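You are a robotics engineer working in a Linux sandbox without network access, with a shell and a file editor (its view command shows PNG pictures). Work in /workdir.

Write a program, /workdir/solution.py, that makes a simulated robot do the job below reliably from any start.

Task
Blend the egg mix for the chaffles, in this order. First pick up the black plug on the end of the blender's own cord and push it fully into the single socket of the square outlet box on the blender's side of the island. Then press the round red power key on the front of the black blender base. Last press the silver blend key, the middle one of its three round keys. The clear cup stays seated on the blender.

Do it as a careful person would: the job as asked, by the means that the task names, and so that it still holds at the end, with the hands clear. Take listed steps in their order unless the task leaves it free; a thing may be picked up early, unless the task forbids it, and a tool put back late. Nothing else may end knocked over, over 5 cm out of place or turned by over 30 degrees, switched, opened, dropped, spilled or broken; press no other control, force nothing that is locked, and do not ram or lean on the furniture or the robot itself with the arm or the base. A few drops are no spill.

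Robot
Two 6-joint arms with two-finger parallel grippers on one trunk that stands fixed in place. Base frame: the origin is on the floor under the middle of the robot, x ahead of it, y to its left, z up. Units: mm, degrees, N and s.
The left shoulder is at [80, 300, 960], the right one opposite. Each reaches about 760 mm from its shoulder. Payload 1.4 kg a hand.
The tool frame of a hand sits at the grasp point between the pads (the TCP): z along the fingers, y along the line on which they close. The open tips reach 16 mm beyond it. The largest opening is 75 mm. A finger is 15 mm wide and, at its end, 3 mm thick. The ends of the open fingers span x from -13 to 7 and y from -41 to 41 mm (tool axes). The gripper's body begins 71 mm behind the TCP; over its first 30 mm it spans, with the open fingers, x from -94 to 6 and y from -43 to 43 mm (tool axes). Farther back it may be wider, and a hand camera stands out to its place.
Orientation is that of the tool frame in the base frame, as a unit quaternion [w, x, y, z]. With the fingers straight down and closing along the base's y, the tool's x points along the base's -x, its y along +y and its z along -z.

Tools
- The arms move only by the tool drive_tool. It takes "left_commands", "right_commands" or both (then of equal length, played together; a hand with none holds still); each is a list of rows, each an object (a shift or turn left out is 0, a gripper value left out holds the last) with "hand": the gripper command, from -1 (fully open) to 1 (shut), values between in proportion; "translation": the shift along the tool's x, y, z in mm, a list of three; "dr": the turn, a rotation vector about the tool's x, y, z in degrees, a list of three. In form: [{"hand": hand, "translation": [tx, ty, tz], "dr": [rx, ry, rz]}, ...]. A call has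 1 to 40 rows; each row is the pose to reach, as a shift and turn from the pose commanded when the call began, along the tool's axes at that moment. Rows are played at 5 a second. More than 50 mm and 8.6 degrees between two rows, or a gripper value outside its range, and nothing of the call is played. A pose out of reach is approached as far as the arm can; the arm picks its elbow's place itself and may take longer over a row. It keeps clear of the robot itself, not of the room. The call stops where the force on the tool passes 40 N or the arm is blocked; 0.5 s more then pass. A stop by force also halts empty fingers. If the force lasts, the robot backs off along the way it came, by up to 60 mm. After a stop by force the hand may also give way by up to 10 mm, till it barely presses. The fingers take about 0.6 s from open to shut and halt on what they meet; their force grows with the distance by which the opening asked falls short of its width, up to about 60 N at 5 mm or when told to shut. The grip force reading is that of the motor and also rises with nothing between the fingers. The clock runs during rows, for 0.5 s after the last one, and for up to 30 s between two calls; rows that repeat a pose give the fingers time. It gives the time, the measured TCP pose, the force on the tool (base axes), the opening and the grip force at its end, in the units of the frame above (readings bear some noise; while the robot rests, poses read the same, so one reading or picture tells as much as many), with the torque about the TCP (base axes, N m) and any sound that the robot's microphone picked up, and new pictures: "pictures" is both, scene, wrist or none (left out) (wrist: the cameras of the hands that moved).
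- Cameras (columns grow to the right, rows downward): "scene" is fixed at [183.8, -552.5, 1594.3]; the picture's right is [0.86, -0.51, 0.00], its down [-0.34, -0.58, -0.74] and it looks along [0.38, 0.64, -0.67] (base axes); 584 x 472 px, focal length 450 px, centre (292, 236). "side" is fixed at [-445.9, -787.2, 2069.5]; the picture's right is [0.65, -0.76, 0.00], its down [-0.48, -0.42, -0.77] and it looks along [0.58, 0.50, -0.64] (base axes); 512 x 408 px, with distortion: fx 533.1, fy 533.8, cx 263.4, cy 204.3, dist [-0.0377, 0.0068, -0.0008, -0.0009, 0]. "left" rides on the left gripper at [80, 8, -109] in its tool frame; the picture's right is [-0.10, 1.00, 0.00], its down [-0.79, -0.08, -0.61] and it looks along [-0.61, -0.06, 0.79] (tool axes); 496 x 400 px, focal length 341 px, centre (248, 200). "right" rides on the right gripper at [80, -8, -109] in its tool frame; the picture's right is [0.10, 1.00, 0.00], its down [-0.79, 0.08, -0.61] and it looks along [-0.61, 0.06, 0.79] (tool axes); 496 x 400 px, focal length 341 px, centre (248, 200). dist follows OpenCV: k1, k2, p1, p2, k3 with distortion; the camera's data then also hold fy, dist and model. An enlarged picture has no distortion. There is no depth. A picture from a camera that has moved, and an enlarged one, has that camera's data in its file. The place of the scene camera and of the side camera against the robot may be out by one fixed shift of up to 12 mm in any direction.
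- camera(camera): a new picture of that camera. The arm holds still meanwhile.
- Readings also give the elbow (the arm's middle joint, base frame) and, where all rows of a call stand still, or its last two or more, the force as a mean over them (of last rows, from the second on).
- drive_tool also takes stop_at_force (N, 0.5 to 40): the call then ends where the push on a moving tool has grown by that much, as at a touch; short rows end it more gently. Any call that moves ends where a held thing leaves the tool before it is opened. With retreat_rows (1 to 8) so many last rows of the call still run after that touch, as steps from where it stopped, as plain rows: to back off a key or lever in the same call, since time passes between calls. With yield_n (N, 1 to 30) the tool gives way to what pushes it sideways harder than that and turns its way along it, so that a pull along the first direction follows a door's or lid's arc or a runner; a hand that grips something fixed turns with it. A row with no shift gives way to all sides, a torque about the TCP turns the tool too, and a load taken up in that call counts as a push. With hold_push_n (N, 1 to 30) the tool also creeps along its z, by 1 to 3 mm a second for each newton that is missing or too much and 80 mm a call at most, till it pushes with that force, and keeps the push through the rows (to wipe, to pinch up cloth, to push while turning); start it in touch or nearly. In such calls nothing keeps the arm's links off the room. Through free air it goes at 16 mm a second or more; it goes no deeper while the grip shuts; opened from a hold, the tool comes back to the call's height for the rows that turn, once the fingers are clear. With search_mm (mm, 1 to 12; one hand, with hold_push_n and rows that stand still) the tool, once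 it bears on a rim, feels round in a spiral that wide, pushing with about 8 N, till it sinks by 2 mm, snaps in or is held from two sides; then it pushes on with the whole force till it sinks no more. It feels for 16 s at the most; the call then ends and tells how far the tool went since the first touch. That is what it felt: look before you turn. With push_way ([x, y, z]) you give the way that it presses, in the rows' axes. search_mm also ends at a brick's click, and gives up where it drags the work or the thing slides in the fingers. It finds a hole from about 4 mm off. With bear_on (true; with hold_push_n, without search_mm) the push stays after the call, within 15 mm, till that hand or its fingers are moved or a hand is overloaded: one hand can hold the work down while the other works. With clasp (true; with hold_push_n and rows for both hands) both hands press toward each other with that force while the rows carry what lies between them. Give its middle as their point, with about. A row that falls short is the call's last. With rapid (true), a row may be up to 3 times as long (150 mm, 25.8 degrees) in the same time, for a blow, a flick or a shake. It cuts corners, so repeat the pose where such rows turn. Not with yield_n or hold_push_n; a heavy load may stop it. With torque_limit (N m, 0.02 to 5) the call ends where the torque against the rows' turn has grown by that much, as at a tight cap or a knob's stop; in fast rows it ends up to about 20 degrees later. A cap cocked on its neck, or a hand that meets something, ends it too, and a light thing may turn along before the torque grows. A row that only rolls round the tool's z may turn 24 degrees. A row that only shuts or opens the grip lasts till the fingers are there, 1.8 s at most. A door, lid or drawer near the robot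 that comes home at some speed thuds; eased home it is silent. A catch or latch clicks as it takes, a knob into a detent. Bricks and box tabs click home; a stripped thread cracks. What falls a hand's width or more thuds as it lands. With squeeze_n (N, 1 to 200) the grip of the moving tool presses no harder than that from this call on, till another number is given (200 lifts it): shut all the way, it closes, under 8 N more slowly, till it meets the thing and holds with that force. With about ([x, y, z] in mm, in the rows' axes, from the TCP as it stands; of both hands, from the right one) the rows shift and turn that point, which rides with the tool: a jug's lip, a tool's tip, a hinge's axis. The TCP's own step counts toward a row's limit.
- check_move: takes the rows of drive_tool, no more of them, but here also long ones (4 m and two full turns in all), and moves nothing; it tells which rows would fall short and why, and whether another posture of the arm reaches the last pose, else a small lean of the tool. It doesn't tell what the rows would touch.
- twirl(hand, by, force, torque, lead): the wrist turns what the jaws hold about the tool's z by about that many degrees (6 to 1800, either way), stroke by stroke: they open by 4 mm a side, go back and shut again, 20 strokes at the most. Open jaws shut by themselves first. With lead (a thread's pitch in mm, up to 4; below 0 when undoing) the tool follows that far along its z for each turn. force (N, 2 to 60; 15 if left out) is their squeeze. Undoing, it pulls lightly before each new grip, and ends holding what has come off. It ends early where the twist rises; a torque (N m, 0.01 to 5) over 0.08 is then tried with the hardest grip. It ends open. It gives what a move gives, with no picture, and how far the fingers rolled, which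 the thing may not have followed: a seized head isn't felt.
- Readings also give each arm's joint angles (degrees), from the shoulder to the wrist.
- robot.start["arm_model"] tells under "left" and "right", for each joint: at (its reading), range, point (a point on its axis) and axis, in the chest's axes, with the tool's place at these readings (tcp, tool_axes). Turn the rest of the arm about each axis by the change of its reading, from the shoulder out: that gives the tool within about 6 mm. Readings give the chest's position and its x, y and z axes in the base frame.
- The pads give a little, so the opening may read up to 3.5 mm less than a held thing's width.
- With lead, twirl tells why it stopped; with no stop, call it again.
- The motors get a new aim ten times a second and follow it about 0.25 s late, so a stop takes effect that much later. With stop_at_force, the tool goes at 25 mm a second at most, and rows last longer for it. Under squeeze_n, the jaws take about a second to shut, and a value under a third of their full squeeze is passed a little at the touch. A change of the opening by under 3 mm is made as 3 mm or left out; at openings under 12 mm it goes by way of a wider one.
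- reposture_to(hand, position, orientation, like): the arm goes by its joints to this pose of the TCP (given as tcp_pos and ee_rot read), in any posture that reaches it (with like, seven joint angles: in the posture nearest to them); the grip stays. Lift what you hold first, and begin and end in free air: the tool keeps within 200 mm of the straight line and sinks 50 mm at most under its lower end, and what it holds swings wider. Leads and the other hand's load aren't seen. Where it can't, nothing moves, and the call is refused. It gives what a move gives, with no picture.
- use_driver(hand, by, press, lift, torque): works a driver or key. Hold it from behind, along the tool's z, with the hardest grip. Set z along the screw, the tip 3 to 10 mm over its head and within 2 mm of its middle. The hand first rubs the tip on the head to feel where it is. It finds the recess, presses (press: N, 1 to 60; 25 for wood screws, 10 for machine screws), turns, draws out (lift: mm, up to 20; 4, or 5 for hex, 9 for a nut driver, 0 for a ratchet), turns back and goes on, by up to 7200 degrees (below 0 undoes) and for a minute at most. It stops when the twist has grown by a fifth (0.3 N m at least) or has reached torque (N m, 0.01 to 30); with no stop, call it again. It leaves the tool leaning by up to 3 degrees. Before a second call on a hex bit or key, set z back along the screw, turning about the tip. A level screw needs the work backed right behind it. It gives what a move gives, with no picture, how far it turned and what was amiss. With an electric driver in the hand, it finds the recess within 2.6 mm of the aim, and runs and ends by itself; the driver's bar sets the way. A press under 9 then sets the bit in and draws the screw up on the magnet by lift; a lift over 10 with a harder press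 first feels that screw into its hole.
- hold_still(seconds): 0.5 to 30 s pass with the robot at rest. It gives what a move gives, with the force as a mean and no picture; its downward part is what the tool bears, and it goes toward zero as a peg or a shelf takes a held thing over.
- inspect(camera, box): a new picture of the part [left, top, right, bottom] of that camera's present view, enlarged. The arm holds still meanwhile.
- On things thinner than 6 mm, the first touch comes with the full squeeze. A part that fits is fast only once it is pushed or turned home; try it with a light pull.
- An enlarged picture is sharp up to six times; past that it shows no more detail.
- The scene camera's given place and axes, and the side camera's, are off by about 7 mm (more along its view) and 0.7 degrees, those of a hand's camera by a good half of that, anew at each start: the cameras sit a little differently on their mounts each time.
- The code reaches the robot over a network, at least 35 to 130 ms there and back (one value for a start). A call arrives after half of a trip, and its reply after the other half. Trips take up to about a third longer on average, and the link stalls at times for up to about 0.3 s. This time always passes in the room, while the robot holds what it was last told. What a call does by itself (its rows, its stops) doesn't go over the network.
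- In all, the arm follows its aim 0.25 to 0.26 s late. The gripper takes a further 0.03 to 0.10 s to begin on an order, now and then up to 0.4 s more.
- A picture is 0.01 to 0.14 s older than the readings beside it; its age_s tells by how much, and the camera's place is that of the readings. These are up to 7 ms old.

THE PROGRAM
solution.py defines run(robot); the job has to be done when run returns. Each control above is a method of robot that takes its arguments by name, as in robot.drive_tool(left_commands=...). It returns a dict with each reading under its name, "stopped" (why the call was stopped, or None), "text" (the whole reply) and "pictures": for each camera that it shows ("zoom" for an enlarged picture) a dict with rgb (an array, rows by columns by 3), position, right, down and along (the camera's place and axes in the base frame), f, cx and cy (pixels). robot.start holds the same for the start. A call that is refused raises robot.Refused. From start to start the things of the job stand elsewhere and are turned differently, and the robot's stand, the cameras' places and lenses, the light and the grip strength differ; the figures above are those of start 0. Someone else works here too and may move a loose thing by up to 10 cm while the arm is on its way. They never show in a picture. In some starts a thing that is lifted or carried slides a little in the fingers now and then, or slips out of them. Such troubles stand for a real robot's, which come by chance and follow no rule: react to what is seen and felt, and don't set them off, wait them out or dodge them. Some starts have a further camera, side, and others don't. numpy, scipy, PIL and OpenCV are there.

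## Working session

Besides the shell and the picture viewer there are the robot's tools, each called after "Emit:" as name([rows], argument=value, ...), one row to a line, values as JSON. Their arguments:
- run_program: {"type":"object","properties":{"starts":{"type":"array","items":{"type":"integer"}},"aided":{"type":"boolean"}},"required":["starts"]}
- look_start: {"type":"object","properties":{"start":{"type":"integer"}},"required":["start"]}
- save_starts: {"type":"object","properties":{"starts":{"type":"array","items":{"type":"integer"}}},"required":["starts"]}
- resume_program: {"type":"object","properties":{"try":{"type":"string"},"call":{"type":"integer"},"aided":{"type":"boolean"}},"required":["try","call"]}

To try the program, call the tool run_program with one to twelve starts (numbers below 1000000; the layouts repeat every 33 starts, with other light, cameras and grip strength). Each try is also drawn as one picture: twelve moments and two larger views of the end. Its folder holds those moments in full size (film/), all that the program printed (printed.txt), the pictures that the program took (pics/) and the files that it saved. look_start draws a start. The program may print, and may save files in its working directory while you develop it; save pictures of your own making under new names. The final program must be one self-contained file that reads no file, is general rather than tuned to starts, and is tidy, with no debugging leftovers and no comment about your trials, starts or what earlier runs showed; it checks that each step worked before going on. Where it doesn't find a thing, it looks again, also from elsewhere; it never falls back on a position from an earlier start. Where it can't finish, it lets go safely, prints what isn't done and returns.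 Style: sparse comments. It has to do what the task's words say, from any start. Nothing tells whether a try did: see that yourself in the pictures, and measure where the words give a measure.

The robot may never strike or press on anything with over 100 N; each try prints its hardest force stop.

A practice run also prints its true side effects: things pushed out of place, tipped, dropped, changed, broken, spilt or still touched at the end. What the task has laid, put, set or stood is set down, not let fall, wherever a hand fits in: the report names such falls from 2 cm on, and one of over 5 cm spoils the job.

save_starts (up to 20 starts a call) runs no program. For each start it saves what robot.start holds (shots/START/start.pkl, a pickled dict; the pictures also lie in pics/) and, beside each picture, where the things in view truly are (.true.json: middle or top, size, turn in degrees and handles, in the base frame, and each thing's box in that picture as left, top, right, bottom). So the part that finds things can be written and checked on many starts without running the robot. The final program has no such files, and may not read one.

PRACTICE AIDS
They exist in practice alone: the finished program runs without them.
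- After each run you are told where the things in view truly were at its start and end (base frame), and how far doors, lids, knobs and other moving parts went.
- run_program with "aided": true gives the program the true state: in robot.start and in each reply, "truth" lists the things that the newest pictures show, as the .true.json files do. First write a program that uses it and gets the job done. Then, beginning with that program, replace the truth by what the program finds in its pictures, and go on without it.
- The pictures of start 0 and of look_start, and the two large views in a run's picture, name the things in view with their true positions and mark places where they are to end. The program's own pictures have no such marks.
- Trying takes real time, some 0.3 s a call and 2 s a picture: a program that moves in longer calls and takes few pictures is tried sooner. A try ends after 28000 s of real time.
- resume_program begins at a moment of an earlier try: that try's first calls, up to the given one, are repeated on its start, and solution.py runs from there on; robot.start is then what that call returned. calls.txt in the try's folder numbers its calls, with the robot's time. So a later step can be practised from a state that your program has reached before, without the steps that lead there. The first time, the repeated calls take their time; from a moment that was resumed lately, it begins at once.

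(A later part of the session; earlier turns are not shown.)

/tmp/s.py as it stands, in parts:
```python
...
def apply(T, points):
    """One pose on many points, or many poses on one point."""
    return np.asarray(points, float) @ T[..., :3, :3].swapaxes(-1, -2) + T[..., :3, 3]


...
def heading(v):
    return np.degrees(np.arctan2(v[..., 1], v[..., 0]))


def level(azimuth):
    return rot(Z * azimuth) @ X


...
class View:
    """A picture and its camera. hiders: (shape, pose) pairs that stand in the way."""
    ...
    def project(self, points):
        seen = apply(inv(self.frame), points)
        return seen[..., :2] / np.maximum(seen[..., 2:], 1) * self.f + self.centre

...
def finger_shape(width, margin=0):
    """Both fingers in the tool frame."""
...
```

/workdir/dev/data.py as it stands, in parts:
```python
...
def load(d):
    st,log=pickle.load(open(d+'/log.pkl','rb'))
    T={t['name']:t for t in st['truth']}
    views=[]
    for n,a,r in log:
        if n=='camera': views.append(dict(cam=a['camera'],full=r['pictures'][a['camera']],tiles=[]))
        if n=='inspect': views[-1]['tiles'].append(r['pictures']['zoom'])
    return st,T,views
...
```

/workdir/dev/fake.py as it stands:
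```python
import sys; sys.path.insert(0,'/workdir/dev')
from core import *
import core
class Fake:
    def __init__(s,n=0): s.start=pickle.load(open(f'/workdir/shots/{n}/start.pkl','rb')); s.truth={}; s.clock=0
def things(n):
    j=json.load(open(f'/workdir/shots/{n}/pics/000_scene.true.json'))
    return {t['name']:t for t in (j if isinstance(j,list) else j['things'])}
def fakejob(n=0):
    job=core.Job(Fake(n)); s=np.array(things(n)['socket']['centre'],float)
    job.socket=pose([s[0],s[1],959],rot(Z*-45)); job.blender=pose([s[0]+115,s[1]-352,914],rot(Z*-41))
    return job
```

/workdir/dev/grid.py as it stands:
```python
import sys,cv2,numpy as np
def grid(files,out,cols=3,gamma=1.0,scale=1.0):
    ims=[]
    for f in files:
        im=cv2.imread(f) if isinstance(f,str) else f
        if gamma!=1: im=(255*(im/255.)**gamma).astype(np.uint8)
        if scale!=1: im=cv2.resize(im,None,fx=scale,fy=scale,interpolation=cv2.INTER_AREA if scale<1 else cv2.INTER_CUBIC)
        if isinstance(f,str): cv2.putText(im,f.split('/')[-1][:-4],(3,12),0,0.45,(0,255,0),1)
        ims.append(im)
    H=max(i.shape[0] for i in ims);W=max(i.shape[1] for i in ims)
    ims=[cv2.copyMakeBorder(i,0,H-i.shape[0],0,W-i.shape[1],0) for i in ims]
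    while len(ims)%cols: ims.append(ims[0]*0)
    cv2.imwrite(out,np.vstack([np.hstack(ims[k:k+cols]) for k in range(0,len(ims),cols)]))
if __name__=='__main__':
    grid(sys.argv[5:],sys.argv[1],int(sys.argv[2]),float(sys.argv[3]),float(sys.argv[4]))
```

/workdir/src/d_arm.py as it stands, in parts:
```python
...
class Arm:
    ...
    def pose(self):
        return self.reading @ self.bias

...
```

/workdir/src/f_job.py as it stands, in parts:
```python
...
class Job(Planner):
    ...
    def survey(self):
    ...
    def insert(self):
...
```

View /workdir/runs/019_start4/shots.png

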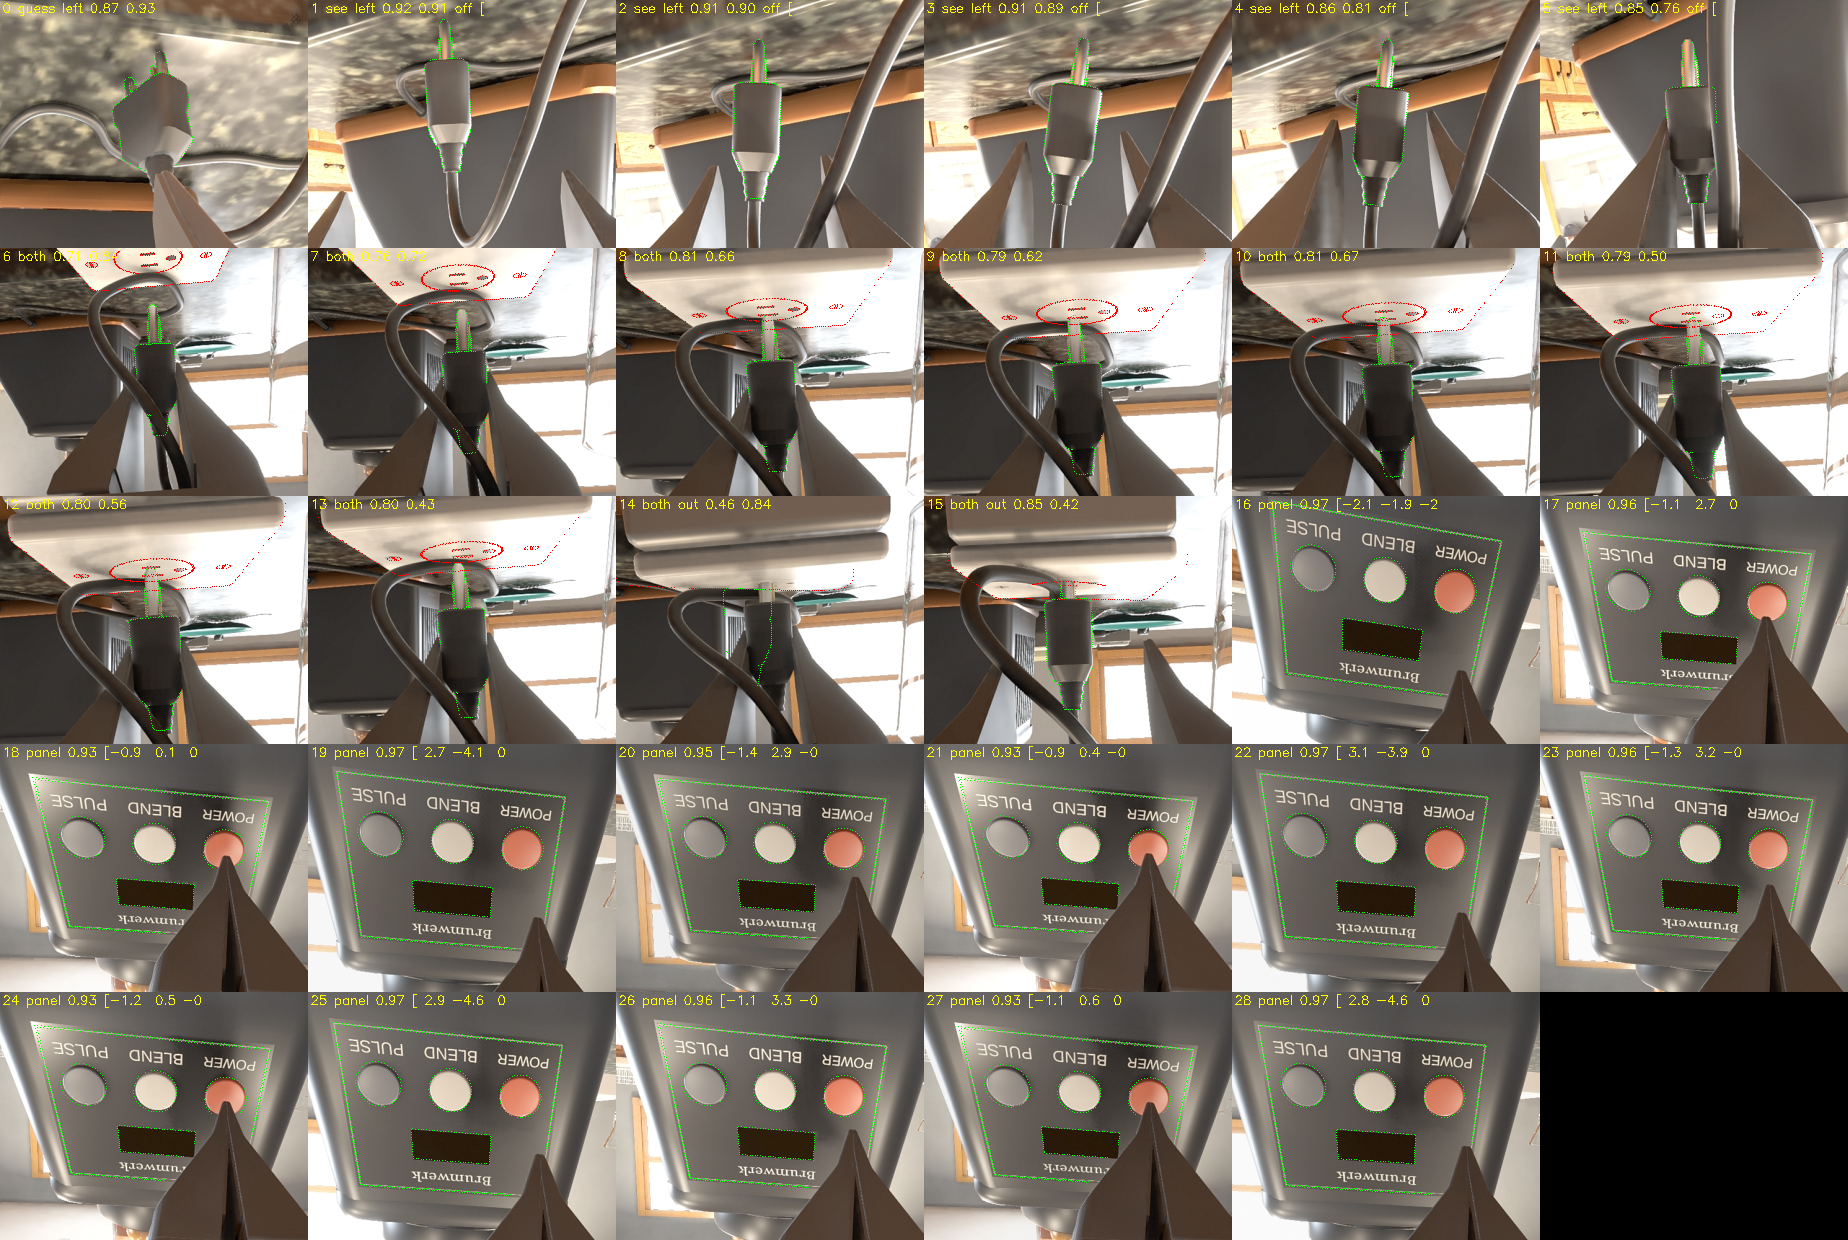

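```bash
cd /workdir; for n in 12 14; do echo == $n; cut -c1-170 runs/019_start$n/dbg.txt | grep -v '^calib\|^socket\|^panel\|   miss'; done; python - <<'E'
import cv2,numpy as np
a=cv2.imread('runs/019_start6/shots.png')[248:496,:616]; b=cv2.imread('runs/019_start7/shots.png')[248:744]
a=np.hstack([a,np.zeros((248,b.shape[1]-616,3),np.uint8)])
cv2.imwrite('view/a.png',np.vstack([a,b]))
E
```

```text
== 12
9s  survey S [1.  2.9] -43.8 K [-3.9  5.6] -37.4
12s #0 guess left 0.78 0.85 at [542.3 111.7 949.4] yaw 135 tilt 1 | true [539. 109. 947.] -48.0 1
  grasp az roll skew slant girth spare room worth [-46.    0.    1.   59.2  20.   55.1  18.8  43.1]
20s #1 see left 0.94 0.92 off [-3.  -1.2 -1.9  0.2  0.9 -2.3] at [539.5 110.4 947.5] yaw 133 tilt 2 | true [539. 109. 947.] -48.0 1
  grasp az roll skew slant girth spare room worth [-46.    0.    1.5  59.9  20.   55.3  17.2  42. ]
23s #2 see left 0.89 0.89 off [-0.9 -4.2  0.3  1.1 -3.8  0.2] at [537.6 105.9 948.1] yaw 133 tilt 4 | true [538. 108. 947.] -48.0 5
  grasp az roll skew slant girth spare room worth [-46.    0.    3.7  58.1  20.   55.9  16.9  42.2]
26s #3 see left 0.90 0.90 off [-0.9 -1.7  0.8  3.8 -4.5  0.1] at [535.5 103.3 948.1] yaw 133 tilt 9 | true [535. 106. 947.] -48.0 10
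28s #4 see left 0.92 0.91 off [ 1.1 -1.3  0.2 -0.8 -0.9  1.6] at [536.5 102.1 948.3] yaw 134 tilt 10 | true [535. 106. 947.] -48.0 10
30s  shut 19.1  | true [535. 106. 947.] -47.0 9
33s #5 see left 0.92 0.89 off [-0.3  0.9  1.9  2.3 -1.2  1.1] at [ 536.1  102.4 1013.9] yaw 135 tilt 9 | true [ 535.  105. 1012.] -47.0 9
   held [-0.8 -0.1 -0.5] 59.17 [-0. -1. -0.]
38s #6 both 0.77 0.84 rel [ 0.2  1.3 49.8] yaw 180.7 lean [-2.2  0.4] | true [-2.1  0.7 49.5] -46.0 1
40s #7 both 0.77 0.81 rel [-2.5  0.4 34.6] yaw 179.8 lean [ 0.6 -0.9] | true [-2.8 -0.  34.5] -46.0 2
43s #8 both 0.79 0.67 rel [ 3.5  0.4 21.7] yaw 181.1 lean [-0.8  0.2] | true [ 0.7  0.7 22.5] -46.0 1
45s #9 both 0.79 0.73 rel [-0.6  0.2 19.6] yaw 179.2 lean [2.1 0.1] | true [-3.5 -0.7 20.5] -47.0 2
48s #10 both 0.80 0.67 rel [-0.9 -0.5 26.1] yaw 180.8 lean [-1.8  0.2] | true [-3.5 -0.7 26.5] -46.0 0
52s  entered  | true [-4.2  1.4 19.5] -47.0 2
53s #11 both 0.80 0.68 rel [-2.3 -0.8 26.3] yaw 180.1 lean [-2.2  1.1] | true [-4.9 -0.7 26.5] -47.0 1
56s #12 both 0.79 0.85 rel [-0.6  1.2 39.1] yaw 179.9 lean [ 1.2 -0.9] | true [-0.7  0.7 39.5] -46.0 2
58s #13 both 0.79 0.66 rel [ 2.2 -0.8 23.7] yaw 180.9 lean [-0.4 -0.2] | true [ 0.  -1.4 24.5] -46.0 1
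61s #14 both 0.78 0.72 rel [ 0.1  0.2 22.2] yaw 179.7 lean [-0.2  0.3] | true [-2.8 -0.  22.5] -47.0 1
64s  entered  | true [ 0.   0.  16.5] -47.0 1
66s #15 both 0.81 0.71 rel [-1.8 -1.  25.4] yaw 178.7 lean [2.6 1. ] | true [-2.8 -1.4 25.5] -48.0 1
68s #16 both 0.78 0.78 rel [ 1.6  0.6 37.2] yaw 179.9 lean [ 0.2 -0.9] | true [-1.4 -0.  37.5] -46.0 1
71s #17 both 0.84 0.60 rel [-0.8  0.3 23.9] yaw 181.1 lean [-2.9 -0.1] | true [-2.8 -0.  24.5] -45.0 2
74s #18 both 0.78 0.72 rel [ 1.7 -0.3 21. ] yaw 179.9 lean [1.7 0.1] | true [-2.1 -0.7 22.5] -47.0 1
76s #19 both 0.80 0.67 rel [-1.4  0.6 24.9] yaw 180.4 lean [-2.  -0.1] | true [-4.2 -0.  25.5] -47.0 1
79s #20 both 0.80 0.73 rel [ 0.2 -0.7 22.2] yaw 179.3 lean [ 2.7 -0.1] | true [-2.1 -0.7 23.5] -47.0 2
81s #21 both 0.81 0.65 rel [-0.1  0.8 23. ] yaw 180.4 lean [-2.6  0.3] | true [-3.5  0.7 23.5] -46.0 1
84s #22 both 0.79 0.73 rel [ 0.1  0.3 22.3] yaw 179.9 lean [-0.1  0.3] | true [-1.4 -0.  22.5] -47.0 1
87s  entered  | true [ 0.   0.  16.5] -47.0 1
89s #23 both 0.78 0.73 rel [-2.1 -0.7 26.5] yaw 178.8 lean [3.2 1. ] | true [-2.1 -0.7 26.5] -47.0 1
91s #24 both 0.83 0.76 rel [ 1.  -0.  35.9] yaw 178.6 lean [-2.5 -0.3] | true [-1.4 -0.  36.5] -46.0 2
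94s #25 both 0.77 0.71 rel [ 1.6  0.6 24.1] yaw 181.7 lean [-0.9 -0.3] | true [-1.4 -0.  24.5] -44.0 1
96s #26 both 0.79 0.73 rel [-0.5  0.7 23.2] yaw 180.4 lean [ 0.2 -0.3] | true [-2.8 -0.  23.5] -46.0 1
99s #27 both 0.78 0.69 rel [-0.4 -0.6 23. ] yaw 180.6 lean [ 0.8 -0.1] | true [-2.1 -0.7 23.5] -46.0 2
101s #28 both 0.81 0.66 rel [ 1.2  0.4 21.3] yaw 179.5 lean [ 0.4 -0.1] | true [-2.8 -0.  22.5] -47.0 1
104s #29 both 0.80 0.70 rel [ 0.4 -0.4 24.7] yaw 180.3 lean [-1.3  0.3] | true [-2.1 -0.7 25.5] -46.0 0
106s #30 both 0.83 0.72 rel [-0.6  0.8 22.6] yaw 179.7 lean [-0.3  0.2] | true [-3.5  0.7 23.5] -47.0 1
112s  entered  | true [ 0.7 -0.7 16.5] -47.0 1
MISSED the pins did not find the slots
127s #31 guess left 0.76 0.55 at [628.9 338.9 936.2] yaw -133 tilt 62 | true [610. 191. 930.] 32.0 64
127s #32 guess left 0.72 0.58 at [558.3 359.7 966.8] yaw -134 tilt 44 | true [610. 191. 930.] 32.0 64
134s #33 guess left 0.68 0.91 at [618.9 199.9 938.1] yaw 34 tilt 64 | true [610. 191. 930.] 32.0 64
  grasp az roll skew slant girth spare room worth [-42.   15.    3.  100.4  32.   22.7  12.    4.4]
140s #34 see left 0.75 0.75 off [-5.1 -7.  -5.5 -1.5  3.8 -0.8] at [614.  193.  932.4] yaw 33 tilt 65 | true [610. 191. 930.] 32.0 64
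  grasp az roll skew slant girth spare room worth [-46.    0.   11.  102.2  32.   18.4   8.   -1.9]
143s #35 see left 0.81 0.66 off [-1.4 -0.9 -0.1  0.2 -2.4  0.1] at [612.3 192.1 930.3] yaw 34 tilt 63 | true [610. 191. 930.] 32.0 64
  grasp az roll skew slant girth spare room worth [-46.    0.   11.6 100.9  32.   19.    9.7   2.5]
145s #36 see left 0.82 0.61 off [-0.8 -3.4 -0.2  0.3 -0.   0. ] at [611.5 188.6 930.8] yaw 34 tilt 64 | true [610. 191. 930.] 32.0 64
148s #37 see left 0.85 0.65 off [-0.2 -0.2 -0.3  0.2 -0.8  0.4] at [611.3 188.5 930.5] yaw 34 tilt 63 | true [610. 191. 930.] 32.0 64
150s  shut 29.5  | true [607. 191. 929.] 39.0 64
153s #38 see left 0.86 0.72 off [-0.6  1.3  1.   2.7 -1.9 -2.4] at [606.6 189.1 980.4] yaw 42 tilt 64 | true [605. 191. 979.] 39.0 64
   held [ 0.8 -0.5 -0.5] 101.54 [ 1.  -0.  -0.1]
  plan [ -49.   83. -101.] [ 55.  85. 100.] [-52.  87. -86.] [70. 70. -0.] 20 [ 498.5   54.  1037.4] [ 493.2   58.6 1039.9]
160s #39 see left 0.86 0.72 off [-0.8  1.4  0.8 -1.4 -1.7 -0.1] at [ 512.9   64.5 1037.6] yaw 176 tilt 98 | true [ 510.   67. 1037.] 168.0 97
   held [ 1.5 -0.9 -1.2] 101.74 [ 1.   0.  -0.1]
166s #40 see right 0.74 0.50 off [-8.   8.6  4.5  0.9 -2.6  0.5] at [ 504.9   73.3 1042.8] yaw 168 tilt 95 | true [ 510.   67. 1037.] 168.0 97
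168s #41 see right 0.67 0.41 off [ 4.5  0.8 -1.  -0.9  2.1 -1.2] at [ 509.5   73.8 1041.2] yaw 175 tilt 97 | true [ 510.   67. 1037.] 168.0 97
170s #42 see right 0.76 0.63 off [-1.2 -1.6 -0.1  0.9 -2.5 -3.1] at [ 508.8   71.6 1041.8] yaw 161 tilt 95 | true [ 510.   67. 1036.] 168.0 97
173s #43 see right 0.74 0.51 off [-1.4 -0.7 -0.4 -1.   0.2  2.6] at [ 507.1   71.4 1041.2] yaw 174 tilt 95 | true [ 510.   67. 1036.] 169.0 97
177s #44 see right 0.76 0.59 off [ 2.3 -3.2  0.7  0.3 -2.7 -4.9] at [ 510.    67.1 1042.6] yaw 158 tilt 93 | true [ 510.   67. 1036.] 169.0 98
179s  shut 28.2  | true [ 510.   67. 1036.] 175.0 99
190s #45 see right 0.74 0.43 off [1.4 3.3 1.4 7.9 5.  0.9] at [ 498.8   76.8 1047.5] yaw -18 tilt 79 | true [ 495.   77. 1043.] -22.0 87
   held [-15.9   0.1  28.1] 149.34 [-1.   0.1 -0. ]
192s #46 see left 0.92 0.92 off [ 9.5  0.1 -6.  -4.9  8.5  6.6] at [ 507.    77.5 1039.7] yaw -13 tilt 86 | true [ 494.   77. 1044.] -22.0 87
195s #47 see left 0.95 0.95 off [ 1.2 -6.7 -0.3  1.3  2.3 -4.4] at [ 509.3   70.4 1039.6] yaw -17 tilt 86 | true [ 502.   71. 1042.] -23.0 88
196s #48 see left 0.91 0.91 off [ 1.9 -2.2 -0.  -1.  -5.1  2.5] at [ 510.5   68.4 1039.7] yaw -15 tilt 85 | true [ 502.   71. 1043.] -23.0 88
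199s #49 see left 0.90 0.89 off [-4.5  1.   3.6 -3.7 -1.4 -4.2] at [ 506.9   69.1 1042.5] yaw -19 tilt 88 | true [ 502.   71. 1043.] -23.0 88
202s #50 see left 0.94 0.91 off [ 1.4  0.2 -0.3  1.   1.9 -0. ] at [ 508.4   69.3 1042.3] yaw -19 tilt 88 | true [ 503.   70. 1043.] -23.0 88
204s  shut 19.1  | true [ 509.   62. 1041.] -23.0 85
212s #51 see left 0.79 0.70 off [  7.3 -10.7  -3.3   2.    1.1  -8.2] at [ 515.7   58.2 1040.2] yaw -27 tilt 88 | true [ 509.   62. 1041.] -23.0 86
   held [ 0.2  0.7 16.2] 65.8 [ 0.  1. -0.]
218s #52 both 0.81 0.62 rel [-3.1 -0.2 53.6] yaw 2.0 lean [-6.2 -0.9] | true [-5.7 -0.  53.5] -42.0 6
221s #53 both 0.75 0.88 rel [-1.9  0.6 33.8] yaw 0.3 lean [ 1.8 -0.4] | true [-0.7  0.7 33.5] -44.0 1
223s #54 both 0.76 0.81 rel [ 0.7  0.7 23.3] yaw -1.7 lean [-0.2  0.3] | true [ 0.7  0.7 23.5] -44.0 2
226s #55 both 0.81 0.72 rel [ 1.7 -1.  21.7] yaw 2.8 lean [-0.9  0.2] | true [ 0.7 -0.7 21.5] -43.0 2
228s #56 both 0.79 0.83 rel [-2.7  1.5 24.7] yaw -0.3 lean [ 0.2 -0.7] | true [-1.4  1.4 24.5] -45.0 1
231s #57 both 0.78 0.83 rel [-1.3  0.6 24.4] yaw 0.5 lean [-0.1  0.1] | true [ 0.   0.  23.5] -45.0 2
233s #58 both 0.76 0.81 rel [ 1.2 -0.5 20.9] yaw -0.8 lean [-0.7  0.4] | true [ 2.1 -0.7 20.5] -46.0 2
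236s #59 both 0.79 0.85 rel [ 2.4 -0.6 23.5] yaw -1.1 lean [ 1.1 -0.4] | true [ 2.1 -0.7 23.5] -45.0 1
242s  entered  | true [-0.7  0.7 11.5] -45.0 3
pushed 27 None
247s #60 both out 0.77 0.88 rel [ 0.2 -1.1  5.6] yaw -0.1 lean [-0.4  0.1] | true [-1.4 -0.   6.5] -45.0 3
pushed 31 None
253s #61 both out 0.69 0.87 rel [-0.  -1.2  3.6] yaw 0.2 lean [-0.1 -0.7] | true [-1.4 -0.   5.5] -45.0 3
STOP left stopped in row 14 (left hand): the arm was blocked; the commanded pose is now the measured one
pushed 35 None
257s #62 both out 0.76 0.90 rel [-0.  -0.3  2.7] yaw -0.1 lean [-0.7 -0.3] | true [0.  0.  3.5] -45.0 2
MISSED the plug did not go home
FAILED the plug did not go home
cpu 31.18 real 632.39 heard []
== 14
8s  survey S [ 2.9 -3. ] -45.6 K [-3.8  5.1] -39.2
11s #0 guess left 0.63 0.58 at [570.2 220.7 914.5] yaw -44 tilt 41 | true [628.  71. 947.] -147.0 4
11s #1 guess left 0.60 0.56 at [451.9  17.6 958.5] yaw -117 tilt 42 | true [628.  71. 947.] -147.0 4
19s #2 guess right 0.70 0.65 at [545.6 212.8 961.6] yaw -41 tilt 53 | true [628.  71. 947.] -147.0 4
19s #3 guess right 0.64 0.61 at [633.5  88.2 943.2] yaw 168 tilt 88 | true [628.  71. 947.] -147.0 4
29s #4 guess left 0.71 0.85 at [628.4  69.6 951.6] yaw 35 tilt 7 | true [628.  71. 947.] -147.0 4
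  grasp az roll skew slant girth spare room worth [-54.    0.    3.5  56.4  32.   44.7   9.5  38. ]
35s #5 see left 0.86 0.86 off [-3.2  3.6 -0.2  5.5  5.6 -2.2] at [626.6  71.8 951.4] yaw 32 tilt 3 | true [628.  71. 947.] -147.0 4
  grasp az roll skew slant girth spare room worth [-54.    0.    4.   60.1  32.   46.9  17.2  35.9]
37s #6 see left 0.88 0.88 off [-1.3 -3.3  1.9  2.3  1.5 -0.9] at [625.6  68.  949.7] yaw 31 tilt 5 | true [628.  71. 947.] -147.0 4
  grasp az roll skew slant girth spare room worth [-58.    0.    1.8  58.9  32.   41.4  16.4  36.1]
39s #7 see left 0.85 0.85 off [ 0.7  0.4  0.2 -0.2  0.1 -1.4] at [626.3  68.5 947.9] yaw 30 tilt 5 | true [628.  71. 947.] -147.0 4
41s #8 see left 0.83 0.83 off [ 1.8 -3.6  0.1  4.5  2.7  0.5] at [628.8  63.7 947.9] yaw 30 tilt 10 | true [630.  68. 947.] -147.0 9
43s #9 see left 0.83 0.83 off [ 3.8 -2.9 -1.   2.4  2.5 -2.1] at [633.1  60.2 946.6] yaw 28 tilt 13 | true [632.  66. 946.] -147.0 15
48s  shut 0.0  | true [631.  51. 940.] -151.0 40
MISSED the fingers closed beside the plug
57s #10 guess left 0.80 0.85 at [639.6  60.9 944.7] yaw 49 tilt 37 | true [634.  61. 942.] -130.0 36
  grasp az roll skew slant girth spare room worth [-38.    0.    2.9  86.7  32.   39.8   7.3   6.5]
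63s #11 see left 0.89 0.89 off [-11.8  -0.9 -10.3  -1.6   1.9  -0.9] at [628.1  60.3 934.4] yaw 48 tilt 37 | true [634.  61. 942.] -130.0 36
  grasp az roll skew slant girth spare room worth [-38.    0.    5.   87.1  32.   47.7  15.5   5.9]
65s #12 see left 0.84 0.84 off [ 4.3 -2.8  9.  -0.6 -2.2  0.6] at [632.   57.7 951.3] yaw 49 tilt 35 | true [634.  61. 942.] -130.0 36
  grasp az roll skew slant girth spare room worth [-38.    0.    4.   85.   32.   43.5  11.    6.4]
67s #13 see left 0.81 0.76 off [ 0.5 -0.6 -0.5 -0.9  0.3 -0.9] at [632.5  57.2 942.1] yaw 48 tilt 35 | true [634.  61. 942.] -130.0 36
68s #14 see left 0.84 0.79 off [ 0.9 -0.1  0.4  2.6  3.1 -0.7] at [634.   56.5 941.8] yaw 48 tilt 39 | true [634.  61. 942.] -130.0 36
70s  shut 29.7  | true [635.  60. 942.] -130.0 35
72s #15 see left 0.89 0.81 off [-0.6 -0.1  1.7  0.2  4.  -3.3] at [ 630.    58.3 1002.4] yaw 48 tilt 39 | true [ 630.   62. 1002.] -130.0 36
   held [-1.   0.1  0.1] 88.35 [ 1.   0.1 -0. ]
  plan [-40.  56. -97.] [ 55.  85. -60.] [ -67.   53. -127.] [ 70.  85. -40.] 32 [ 535.2   24.1 1038.1] [ 532.9   25.3 1038.1]
80s #16 see left 0.91 0.86 off [-0.8  0.8  0.1  0.7 -1.5  0.8] at [ 544.7   35.6 1039.6] yaw 152 tilt 93 | true [ 549.   47. 1031.] -28.0 92
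   held [-0.5 -0.1 -0.5] 87.09 [ 1.   0.1 -0. ]
85s #17 see right 0.86 0.69 off [ 8.7 13.9  9.8  3.6  0.9  2.7] at [ 552.8   49.9 1050.1] yaw 150 tilt 91 | true [ 549.   47. 1031.] -28.0 92
88s #18 see right 0.82 0.67 off [-1.9  1.6  0.5 -0.2  0.2 -0.5] at [ 551.    51.5 1050.5] yaw 150 tilt 91 | true [ 549.   47. 1031.] -28.0 92
89s #19 see right 0.83 0.67 off [-0.8  0.8  0.   0.1 -0.8  0.2] at [ 550.1   52.3 1050.6] yaw 149 tilt 91 | true [ 549.   47. 1031.] -28.0 92
91s #20 see right 0.85 0.70 off [-0.8  0.2  0.5  0.1  0.6 -0.3] at [ 549.5   52.5 1051. ] yaw 149 tilt 91 | true [ 549.   47. 1031.] -28.0 92
93s  shut 22.5  | true [ 549.   47. 1032.] -28.0 92
98s #21 see right 0.92 0.81 off [ 0.3  0.2  2.4 -0.1 -0.  -0.1] at [ 539.8   40.5 1038.4] yaw 164 tilt 95 | true [ 539.   33. 1024.] -16.0 95
   held [-1.3  0.5 27.3] -179.85 [ 1. -0.  0.]
101s #22 see left 0.88 0.88 off [ -4.9 -21.9  -6.1  -2.5  -1.8  -1.6] at [ 535.3   18.4 1031.9] yaw 164 tilt 97 | true [ 539.   33. 1024.] -16.0 95
103s #23 see left 0.88 0.88 off [-1.6  2.6  0.5 -1.5 -1.4 -0.3] at [ 533.8   20.9 1032.1] yaw 165 tilt 98 | true [ 539.   33. 1024.] -16.0 95
104s #24 see left 0.86 0.86 off [-0.3  0.8 -0.   1.2 -2.4  3. ] at [ 532.9   22.  1032.6] yaw 166 tilt 96 | true [ 539.   33. 1025.] -16.0 95
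108s #25 see left 0.84 0.84 off [-0.  -0.1  1.1 -1.7 -3.8  0.1] at [ 532.9   21.9 1033.6] yaw 167 tilt 96 | true [ 539.   33. 1025.] -16.0 95
109s  shut 29.4  | true [ 539.   33. 1024.] -16.0 95
118s #26 see left 0.89 0.89 off [-1.  -0.2 -0.2  2.   5.8 -2.5] at [ 532.2   21.8 1033.1] yaw 163 tilt 96 | true [ 539.   33. 1024.] -16.0 95
   held [ 0.6 -0.4  0.8] 59.62 [ 1.  -0.1 -0. ]
125s #27 both 0.63 0.58 rel [ 5.2 -2.1 50.6] yaw 180.8 lean [1.2 0.1] | true [ 5.7 -1.4 50.5] -45.0 1
128s #28 both 0.64 0.30 rel [-1.7 -0.5 32.9] yaw 177.4 lean [5.1 3.9] | true [-2.1  2.1 33.5] -45.0 1
MISSED the plug cannot be seen over the socket
FAILED the plug cannot be seen over the socket
cpu 29.88 real 266.78 heard []
```

View /workdir/view/a.png

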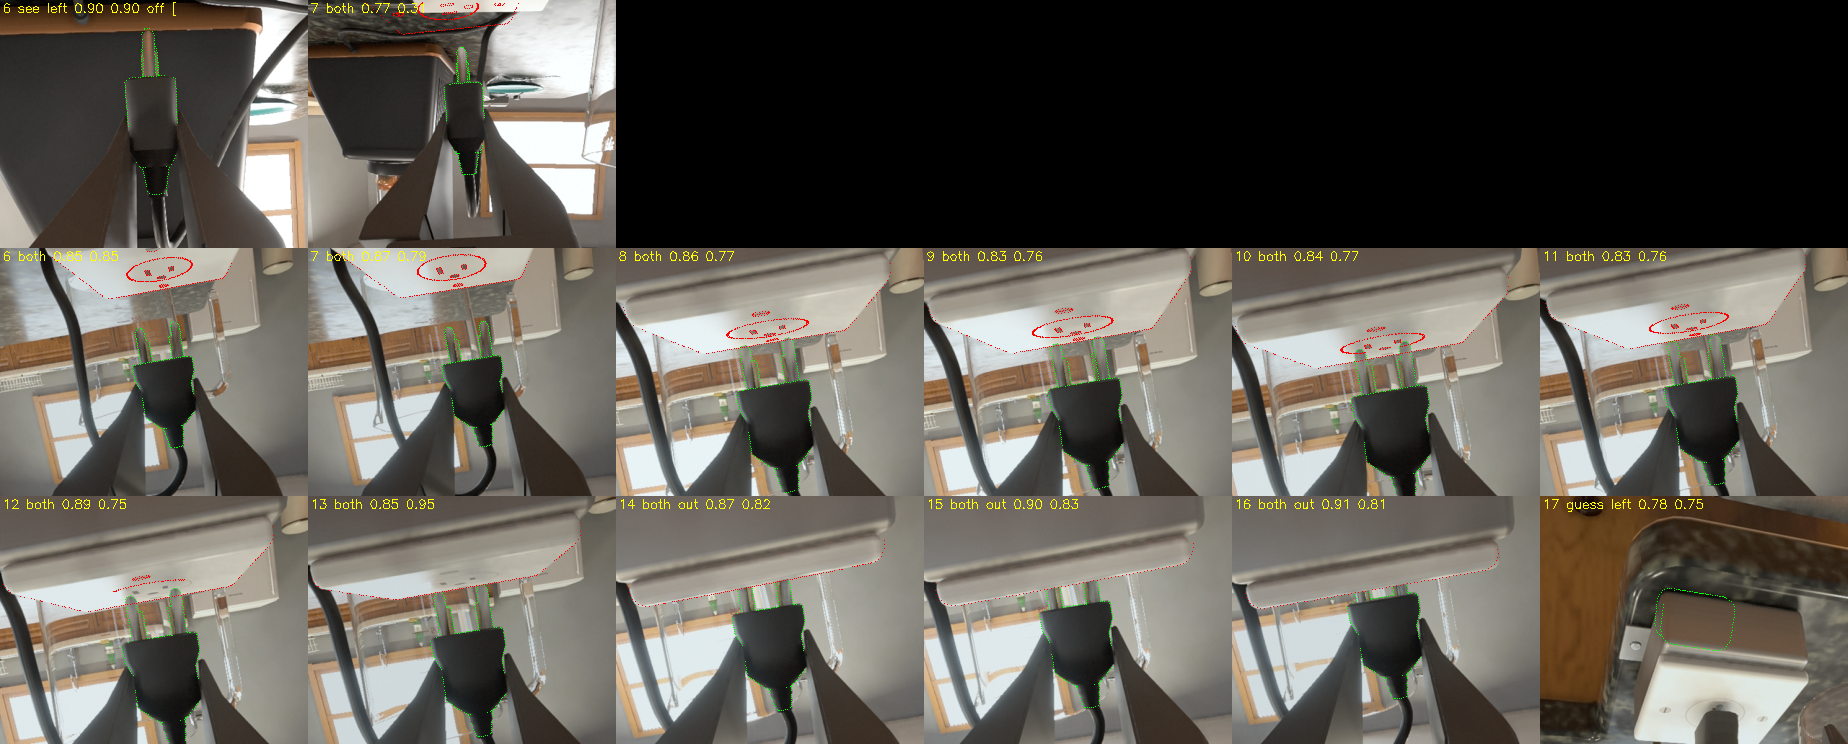

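```bash
cd /workdir; python - <<'E'
import sys; sys.path.insert(0,'dev')
from fake import *
d=pickle.load(open('dev/survey.pkl','rb'))
print(type(d),len(d)); k=list(d)[0] if isinstance(d,dict) else 0; x=d[k]; print(k,type(x), list(x.keys()) if isinstance(x,dict) else [type(y) for y in x])
for n in range(33):
    if n==22: continue
    t=things(n)
    if 'blender plug' not in t: print(n,'not in scene'); continue
    p=t['blender plug']; s=np.array(t['socket']['centre']) if 'socket' in t else np.zeros(3)
    b=pose([s[0]+115,s[1]-352,914],rot(Z*-41))
    print(n,p['centre'],'yaw',p['yaw'],'tilt',p.get('tilt'),'hook',(p['yaw']+360)%360-180,'bf',apply(inv(b),p['centre'])[:2].round(),'sock',s[:2])
E
grep -h 'both\|entered\|pushed\|grasp az' runs/019_start{8,10,11}/dbg.txt | cut -c1-130
```

```text
<class 'dict'> 12
0 <class 'dict'> ['T', 'views', 'mount', 'C', 'S', 'Sf', 'plug', 'Cr']
0 [582.0, 13.0, 947.0] yaw -12.0 tilt 0 hook 168.0 bf [-172.   12.] sock [589. 243.]
1 [625.0, 89.0, 947.0] yaw -90.0 tilt 3 hook 90.0 bf [-144.   45.] sock [589. 313.]
2 [597.0, 56.0, 947.0] yaw -122.0 tilt 5 hook 58.0 bf [-143.    1.] sock [589. 313.]
3 [586.0, 47.0, 947.0] yaw 116.0 tilt 5 hook -64.0 bf [-148.  -63.] sock [624. 349.]
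4 [606.0, 109.0, 947.0] yaw -68.0 tilt 2 hook 112.0 bf [-171.   47.] sock [589. 313.]
5 [516.0, 18.0, 947.0] yaw -158.0 tilt 5 hook 22.0 bf [-179.  -80.] sock [589. 313.]
6 [633.0, 53.0, 947.0] yaw 145.0 tilt 1 hook -35.0 bf [-163.   26.] sock [624. 278.]
7 [638.0, 84.0, 947.0] yaw 76.0 tilt 0 hook -104.0 bf [-180.   53.] sock [624. 278.]
8 [559.0, 64.0, 947.0] yaw -104.0 tilt 0 hook 76.0 bf [-177.  -17.] sock [589. 313.]
9 [655.0, 96.0, 948.0] yaw -114.0 tilt 0 hook 66.0 bf [-126.   70.] sock [589. 313.]
10 [579.0, 127.0, 947.0] yaw 128.0 tilt 4 hook -52.0 bf [-157.  -10.] sock [589. 384.]
11 [551.0, 16.0, 947.0] yaw -141.0 tilt 1 hook 39.0 bf [-152.  -59.] sock [589. 313.]
12 [539.0, 109.0, 947.0] yaw -48.0 tilt 1 hook 132.0 bf [-172.   -1.] sock [554. 349.]
13 [669.0, 80.0, 947.0] yaw -31.0 tilt 1 hook 149.0 bf [-158.   20.] sock [660. 313.]
14 [628.0, 71.0, 947.0] yaw -147.0 tilt 4 hook 33.0 bf [-130.   33.] sock [589. 313.]
15 [600.0, 139.0, 929.0] yaw 33.0 tilt 67 hook -147.0 bf [-198.   16.] sock [624. 349.]
16 [590.0, 51.0, 947.0] yaw 158.0 tilt 0 hook -22.0 bf [-145.   -7.] sock [589. 313.]
17 [640.0, 163.0, 928.0] yaw 53.0 tilt 67 hook -127.0 bf [-184.   60.] sock [624. 349.]
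18 [540.0, -25.0, 929.0] yaw 129.0 tilt 95 hook -51.0 bf [-182.  -94.] sock [624. 278.]
19 [612.0, 116.0, 947.0] yaw 82.0 tilt 0 hook -98.0 bf [-174.    6.] sock [624. 349.]
20 [612.0, 57.0, 947.0] yaw 9.0 tilt 6 hook -171.0 bf [-182.   16.] sock [624. 278.]
21 [616.0, 100.0, 947.0] yaw -180.0 tilt 1 hook 0.0 bf [-154.   97.] sock [554. 278.]
23 [550.0, 10.0, 947.0] yaw -120.0 tilt 0 hook 60.0 bf [-148.  -64.] sock [589. 313.]
24 [559.0, 11.0, 947.0] yaw 166.0 tilt 0 hook -14.0 bf [-145. -108.] sock [624. 349.]
25 [593.0, 109.0, 947.0] yaw 145.0 tilt 4 hook -35.0 bf [-134.  -15.] sock [589. 384.]
26 [581.0, -32.0, 947.0] yaw -154.0 tilt 1 hook 26.0 bf [-147.  -72.] sock [624. 278.]
27 [481.0, 32.0, 947.0] yaw 96.0 tilt 5 hook -84.0 bf [-165.  -97.] sock [554. 349.]
28 [569.0, 7.0, 930.0] yaw -109.0 tilt 93 hook 71.0 bf [-186. -100.] sock [660. 313.]
29 [588.0, 89.0, 947.0] yaw 104.0 tilt 2 hook -76.0 bf [-172.   20.] sock [589. 313.]
30 [640.0, 146.0, 947.0] yaw 62.0 tilt 4 hook -118.0 bf [-170.   98.] sock [589. 313.]
31 [600.0, 103.0, 947.0] yaw -131.0 tilt 3 hook 49.0 bf [-172.   39.] sock [589. 313.]
32 [572.0, 9.0, 947.0] yaw -135.0 tilt 2 hook 45.0 bf [-131.  -50.] sock [589. 313.]
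  grasp az roll skew slant girth spare room worth [-14.    0.    1.   58.2  32.   69.3  18.2  39.5]
  grasp az roll skew slant girth spare room worth [-14.    0.    1.5  56.   32.   69.1  17.1  38.3]
  grasp az roll skew slant girth spare room worth [-14.    0.    1.2  55.9  32.   69.5  17.   38.5]
35s #7 both 0.80 0.83 rel [ 3.4 -1.3 53.4] yaw 180.6 lean [0.3 0.9] | true [ 3.5 -0.7 53.5] -46.0 1
37s #8 both 0.81 0.79 rel [-2.9  3.6 36.6] yaw 179.9 lean [-0.3 -1.4] | true [-2.8  2.8 36.5] -45.0 2
40s #9 both 0.83 0.78 rel [ 0.5  1.8 24.3] yaw 179.0 lean [-0.3 -0.7] | true [-0.   1.4 24.5] -45.0 0
42s #10 both 0.83 0.77 rel [-1.3 -2.1 21.6] yaw 180.9 lean [0.8 0.8] | true [-0.7 -2.1 21.5] -44.0 1
45s #11 both 0.83 0.77 rel [-0.3  0.8 22.8] yaw 179.7 lean [-0.1 -0.1] | true [-0.7  0.7 23.5] -45.0 0
47s #12 both 0.84 0.76 rel [-0.5 -0.8 21. ] yaw 180.4 lean [0.3 0.3] | true [-0.7 -0.7 21.5] -45.0 0
50s #13 both 0.85 0.77 rel [-0.2 -0.  23.6] yaw 179.8 lean [-0.1  0. ] | true [ 0.   0.  23.5] -45.0 0
53s  entered  | true [ 0.   0.  11.5] -45.0 0
pushed 27 snap
59s #14 both out 0.82 0.66 rel [-0.2  0.2 -0.1] yaw 180.0 lean [0.2 0.8] | true [0.  0.  0.5] -45.0 0
62s #15 both out 0.83 0.63 rel [-0.2 -0.2 -0.5] yaw 180.9 lean [-0.1 -0.9] | true [0.  0.  0.5] -45.0 0
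  grasp az roll skew slant girth spare room worth [-54.    0.    4.3  57.4  20.   45.7  17.8  42. ]
  grasp az roll skew slant girth spare room worth [-54.    0.    7.2  57.1  20.   45.1  17.   40.5]
  grasp az roll skew slant girth spare room worth [-54.    0.    5.1  55.9  20.   44.9  17.2  40.5]
34s #6 both 0.78 0.97 rel [12.8 -5.6 41.9] yaw 178.1 lean [ 6.3 -0.7] | true [11.3 -5.7 43.5] 134.0 2
36s #7 both 0.79 0.81 rel [-1.2  2.4 34.2] yaw 180.4 lean [0.4 0.8] | true [-1.4  2.8 34.5] 137.0 4
38s #8 both 0.84 0.74 rel [ 1.3  0.7 22.8] yaw 181.6 lean [-1.9 -0.6] | true [-0.7  0.7 23.5] 136.0 5
41s #9 both 0.78 0.80 rel [-1.6  0.9 23.4] yaw 179.6 lean [2.2 0. ] | true [-2.1  0.7 23.5] 135.0 3
43s #10 both 0.80 0.75 rel [ 1.2  0.1 22. ] yaw 180.8 lean [-2.  -0.2] | true [-0.7  0.7 23.5] 135.0 5
45s #11 both 0.82 0.80 rel [ 0.9 -0.3 24.1] yaw 178.9 lean [-0.9  0.1] | true [-1.4 -0.  24.5] 134.0 3
48s #12 both 0.80 0.78 rel [-1.8 -1.  22.5] yaw 180.2 lean [1.2 0.1] | true [-2.1 -0.7 22.5] 135.0 2
50s #13 both 0.82 0.77 rel [ 0.7  0.5 19.8] yaw 179.8 lean [-0.8  0.2] | true [-0.7  0.7 20.5] 135.0 3
56s  entered  | true [-1.4 -0.  10.5] 135.0 3
pushed 27 None
61s #14 both out 0.79 0.70 rel [ 0.3 -0.7  3.1] yaw 180.4 lean [0.1 0.7] | true [-1.4 -0.   5.5] 135.0 2
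pushed 31 None
64s #15 both out 0.79 0.81 rel [ 0.1 -0.1  2.5] yaw 180.0 lean [-1.   0.2] | true [-0.7 -0.7  3.5] 135.0 2
pushed 35 snap
68s #16 both out 0.72 0.77 rel [ 0.2 -0.4 -0.1] yaw 180.7 lean [ 0.4 -0.2] | true [-1.4 -0.   0.5] 135.0 2
71s #17 both out 0.83 0.64 rel [ 0.   0.  -0.8] yaw 179.9 lean [ 0.3 -0.3] | true [-1.4 -0.   0.5] 135.0 2
  grasp az roll skew slant girth spare room worth [-50.    0.    0.8  58.6  32.   59.2  19.1  39.5]
  grasp az roll skew slant girth spare room worth [-50.    0.    1.9  57.   32.   58.7  17.   38.3]
  grasp az roll skew slant girth spare room worth [-50.    0.    2.3  56.8  32.   59.   17.   38.3]
  grasp az roll skew slant girth spare room worth [-30.    0.    2.3  86.8  32.   30.9  12.9   7.4]
  grasp az roll skew slant girth spare room worth [-30.    0.    1.   80.9  32.   24.8  17.2   6.3]
  grasp az roll skew slant girth spare room worth [-30.    0.    1.2  87.   32.   26.4  14.9   7.6]
124s #24 both 0.67 0.79 rel [ 1.   0.2 47.7] yaw 180.2 lean [ 1.6 -0.3] | true [ 0.7  0.7 47.5] -46.0 1
127s #25 both 0.71 0.79 rel [ 2.3  0.2 37. ] yaw 180.4 lean [-0.3 -0.7] | true [ 2.1 -0.7 37.5] -45.0 1
129s #26 both 0.73 0.64 rel [-0.6  0.3 22.2] yaw 178.7 lean [-0.2 -1. ] | true [-1.4 -0.  22.5] -46.0 1
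132s #27 both 0.76 0.74 rel [ 0.8  0.1 24.7] yaw 179.8 lean [-0.3  0.2] | true [ 0.7 -0.7 24.5] -44.0 0
135s #28 both 0.74 0.72 rel [-0.2 -0.5 22.5] yaw 180.1 lean [0.1 0.1] | true [-0.7 -0.7 22.5] -45.0 0
138s  entered  | true [ 0.   0.  10.5] -45.0 0
pushed 27 snap
142s #29 both out 0.58 0.61 rel [-0.1  0.2  0.4] yaw 179.5 lean [-0.2  0.5] | true [0.  0.  0.5] -45.0 1
146s #30 both out 0.70 0.72 rel [ 0.1 -0.2 -0.1] yaw 180.6 lean [ 0.4 -0.4] | true [0.  0.  0.5] -45.0 1
```

```bash
cd /workdir; grep 'grasp az\|both\|guess' runs/016_start2/dbg.txt | cut -c1-130 | head -8; python - <<'E'
import sys; sys.path.insert(0,'dev')
from fake import *
from grid import grid
d=pickle.load(open('dev/survey.pkl','rb'))
x=d[0]; print({k:type(v) for k,v in x['views'].items()} if isinstance(x['views'],dict) else len(x['views']))
v=x['views']; v0=list(v.values())[0] if isinstance(v,dict) else v[0]; print(type(v0), v0.keys() if isinstance(v0,dict) else v0[:1])
E
cat dev/prep2.py | head -40
```

```text
12s #0 guess left 0.74 0.86 at [590.8  43.5 953.6] yaw 57 tilt 3 | true [597.  56. 947.] -122.0 5
  grasp az roll skew slant girth spare room worth [-34.    0.    0.8  56.9  32.   69.9  34.4  39.3]
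  grasp az roll skew slant girth spare room worth [-34.    0.    1.7  58.3  32.   68.7  28.6  38.8]
  grasp az roll skew slant girth spare room worth [-34.    0.    1.6  58.1  32.   68.8  28.6  39.2]
38s #6 both 0.80 0.67 rel [  2.6 -11.4  57.6] yaw 176.9 lean [ 1. -2.] | true [ 6.4 -2.1 53.5] -45.0 3
41s #7 both 0.81 0.83 rel [-0.8 10.8 31. ] yaw 182.7 lean [ 1.4 -0.3] | true [-0.7 10.6 31.5] -40.0 1
44s #8 both 0.82 0.70 rel [-0.6  3.4 23.5] yaw 181.8 lean [ 0.2 -0.9] | true [-0.7  2.1 23.5] -43.0 1
46s #9 both 0.81 0.62 rel [ 0.4 -2.4 22.8] yaw 178.8 lean [-0.3  0.7] | true [ 0.  -1.4 22.5] -45.0 1
4
<class 'dict'> dict_keys(['cam', 'tiles', 'hand', 'q', 'full'])
import sys; sys.path.insert(0,'/workdir/dev')
from exp import *
from grid import grid
D=pickle.load(open('dev/survey.pkl','rb'))
FH=finger_shape(75,1.5)
def view(e,i,corr=True):
    d=e['views'][i]; a,b=d['tiles']; p=dict(a); p['rgb']=np.hstack([a['rgb'],b['rgb']])
    H=d['hand']@e['C'] if corr and d['cam']=='left' else d['hand']
    v=View(p); v.frame=H@e['mount'][d['cam']][0]; v.hiders=[(FH,H)]; return v
def truth(e):
    t=e['T']['blender plug']; c=np.array(t['centre']); out=[]
    if t['tilt']<20: Rs=[rot(Z*t['yaw'])]
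    else: Rs=[r[:3,:3] for r in resting_poses()[12:]]
    return c,Rs
if __name__=='__main__':
    ims=[]
    for n,e in D.items():
        e['plug']={}
        for i in(0,2,3):
            v=view(e,i); c,Rs=truth(e)
            P=[pose(c-R@[0,0,14.5]+v.ray(v.project(c))*d,R) for R in Rs for d in (-15,0,15)]
            sc,P=scan(v,PLUG,P,25)
            res=[]
            for k in np.argsort(-sc)[:6]:
                T=fit([v],PLUG,P[k],trust=(15,8))[0]; res.append((support(v,PLUG,T),T,sc[k]))
            s,T,s0=max(res,key=lambda r:r[0][0]*r[0][1]**.3)
            m=apply(T,[0,0,14.5]); e['plug'][i]=T
            print(n,i,'%.2f %.2f scan %.2f'%(*s,s0),v.frame[:3,:3].T@(m-c),'%.0f'%np.linalg.norm(c-v.eye))
            ims.append(draw(v,[(PLUG,T)],crop=(200,200)))
    pickle.dump(D,open('dev/survey.pkl','wb'))
    grid(ims,'view/a.png',9)
```

```bash
cd /workdir; cat > dev/cord0.py <<'E'
import sys; sys.path.insert(0,'/workdir/dev')
from fake import *
from grid import grid
D=pickle.load(open('dev/survey.pkl','rb'))
def view(e,i):
    d=e['views'][i]; a,b=d['tiles']; p=dict(a); p['rgb']=np.hstack([a['rgb'],b['rgb']])
    H=d['hand']@e['C'] if d['cam']=='left' else d['hand']@e['Cr']
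    return View(p,H@e['mount'][d['cam']][0],[(finger_shape(75,1.5),H)])
if __name__=='__main__':
    ims=[]
    for n,e in D.items():
        t=e['T']['blender plug']; c=np.array(t['centre'],float)
        for i in (0,2,3,1):
            v=view(e,i)
            if n==0: print(i,e['views'][i]['cam'],heading(c-v.eye).round(),norm(c-v.eye).round(),v.f/norm(c-v.eye),v.size)
            if i not in (0,3): continue
            im=(255*(v.rgb[:,:,::-1]/255.)**.7).astype(np.uint8).copy()
            a,b=v.project(np.array([c,c+level(t['yaw']+180)*40]))
            cv2.arrowedLine(im,tuple(a.astype(int)),tuple(b.astype(int)),(0,255,0),1)
            im=cv2.getRectSubPix(im,(420,360),tuple(v.project(c+Z*20).astype(float)))[::-1,::-1].copy()
            im=cv2.resize(im,None,fx=.7,fy=.7,interpolation=cv2.INTER_AREA)
            cv2.putText(im,f"{n} hook {(t['yaw']+360)%360-180:.0f}",(2,14),0,.5,(0,255,255),1); ims.append(im)
    grid(ims,'view/a.png',6)
E
python dev/cord0.py
```

```text
0 right 38.0 411.0 1.6578461290802313 [992 400]
2 left -37.0 351.0 1.939809181526485 [992 400]
3 left -68.0 399.0 1.7098976575284133 [992 400]Traceback (most recent call last):
  File "/workdir/dev/cord0.py", line 14, in <module>
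    v=view(e,i)
  File "/workdir/dev/cord0.py", line 6, in view
    d=e['views'][i]; a,b=d['tiles']; p=dict(a); p['rgb']=np.hstack([a['rgb'],b['rgb']])
                     ^^^
ValueError: not enough values to unpack (expected 2, got 1)
```

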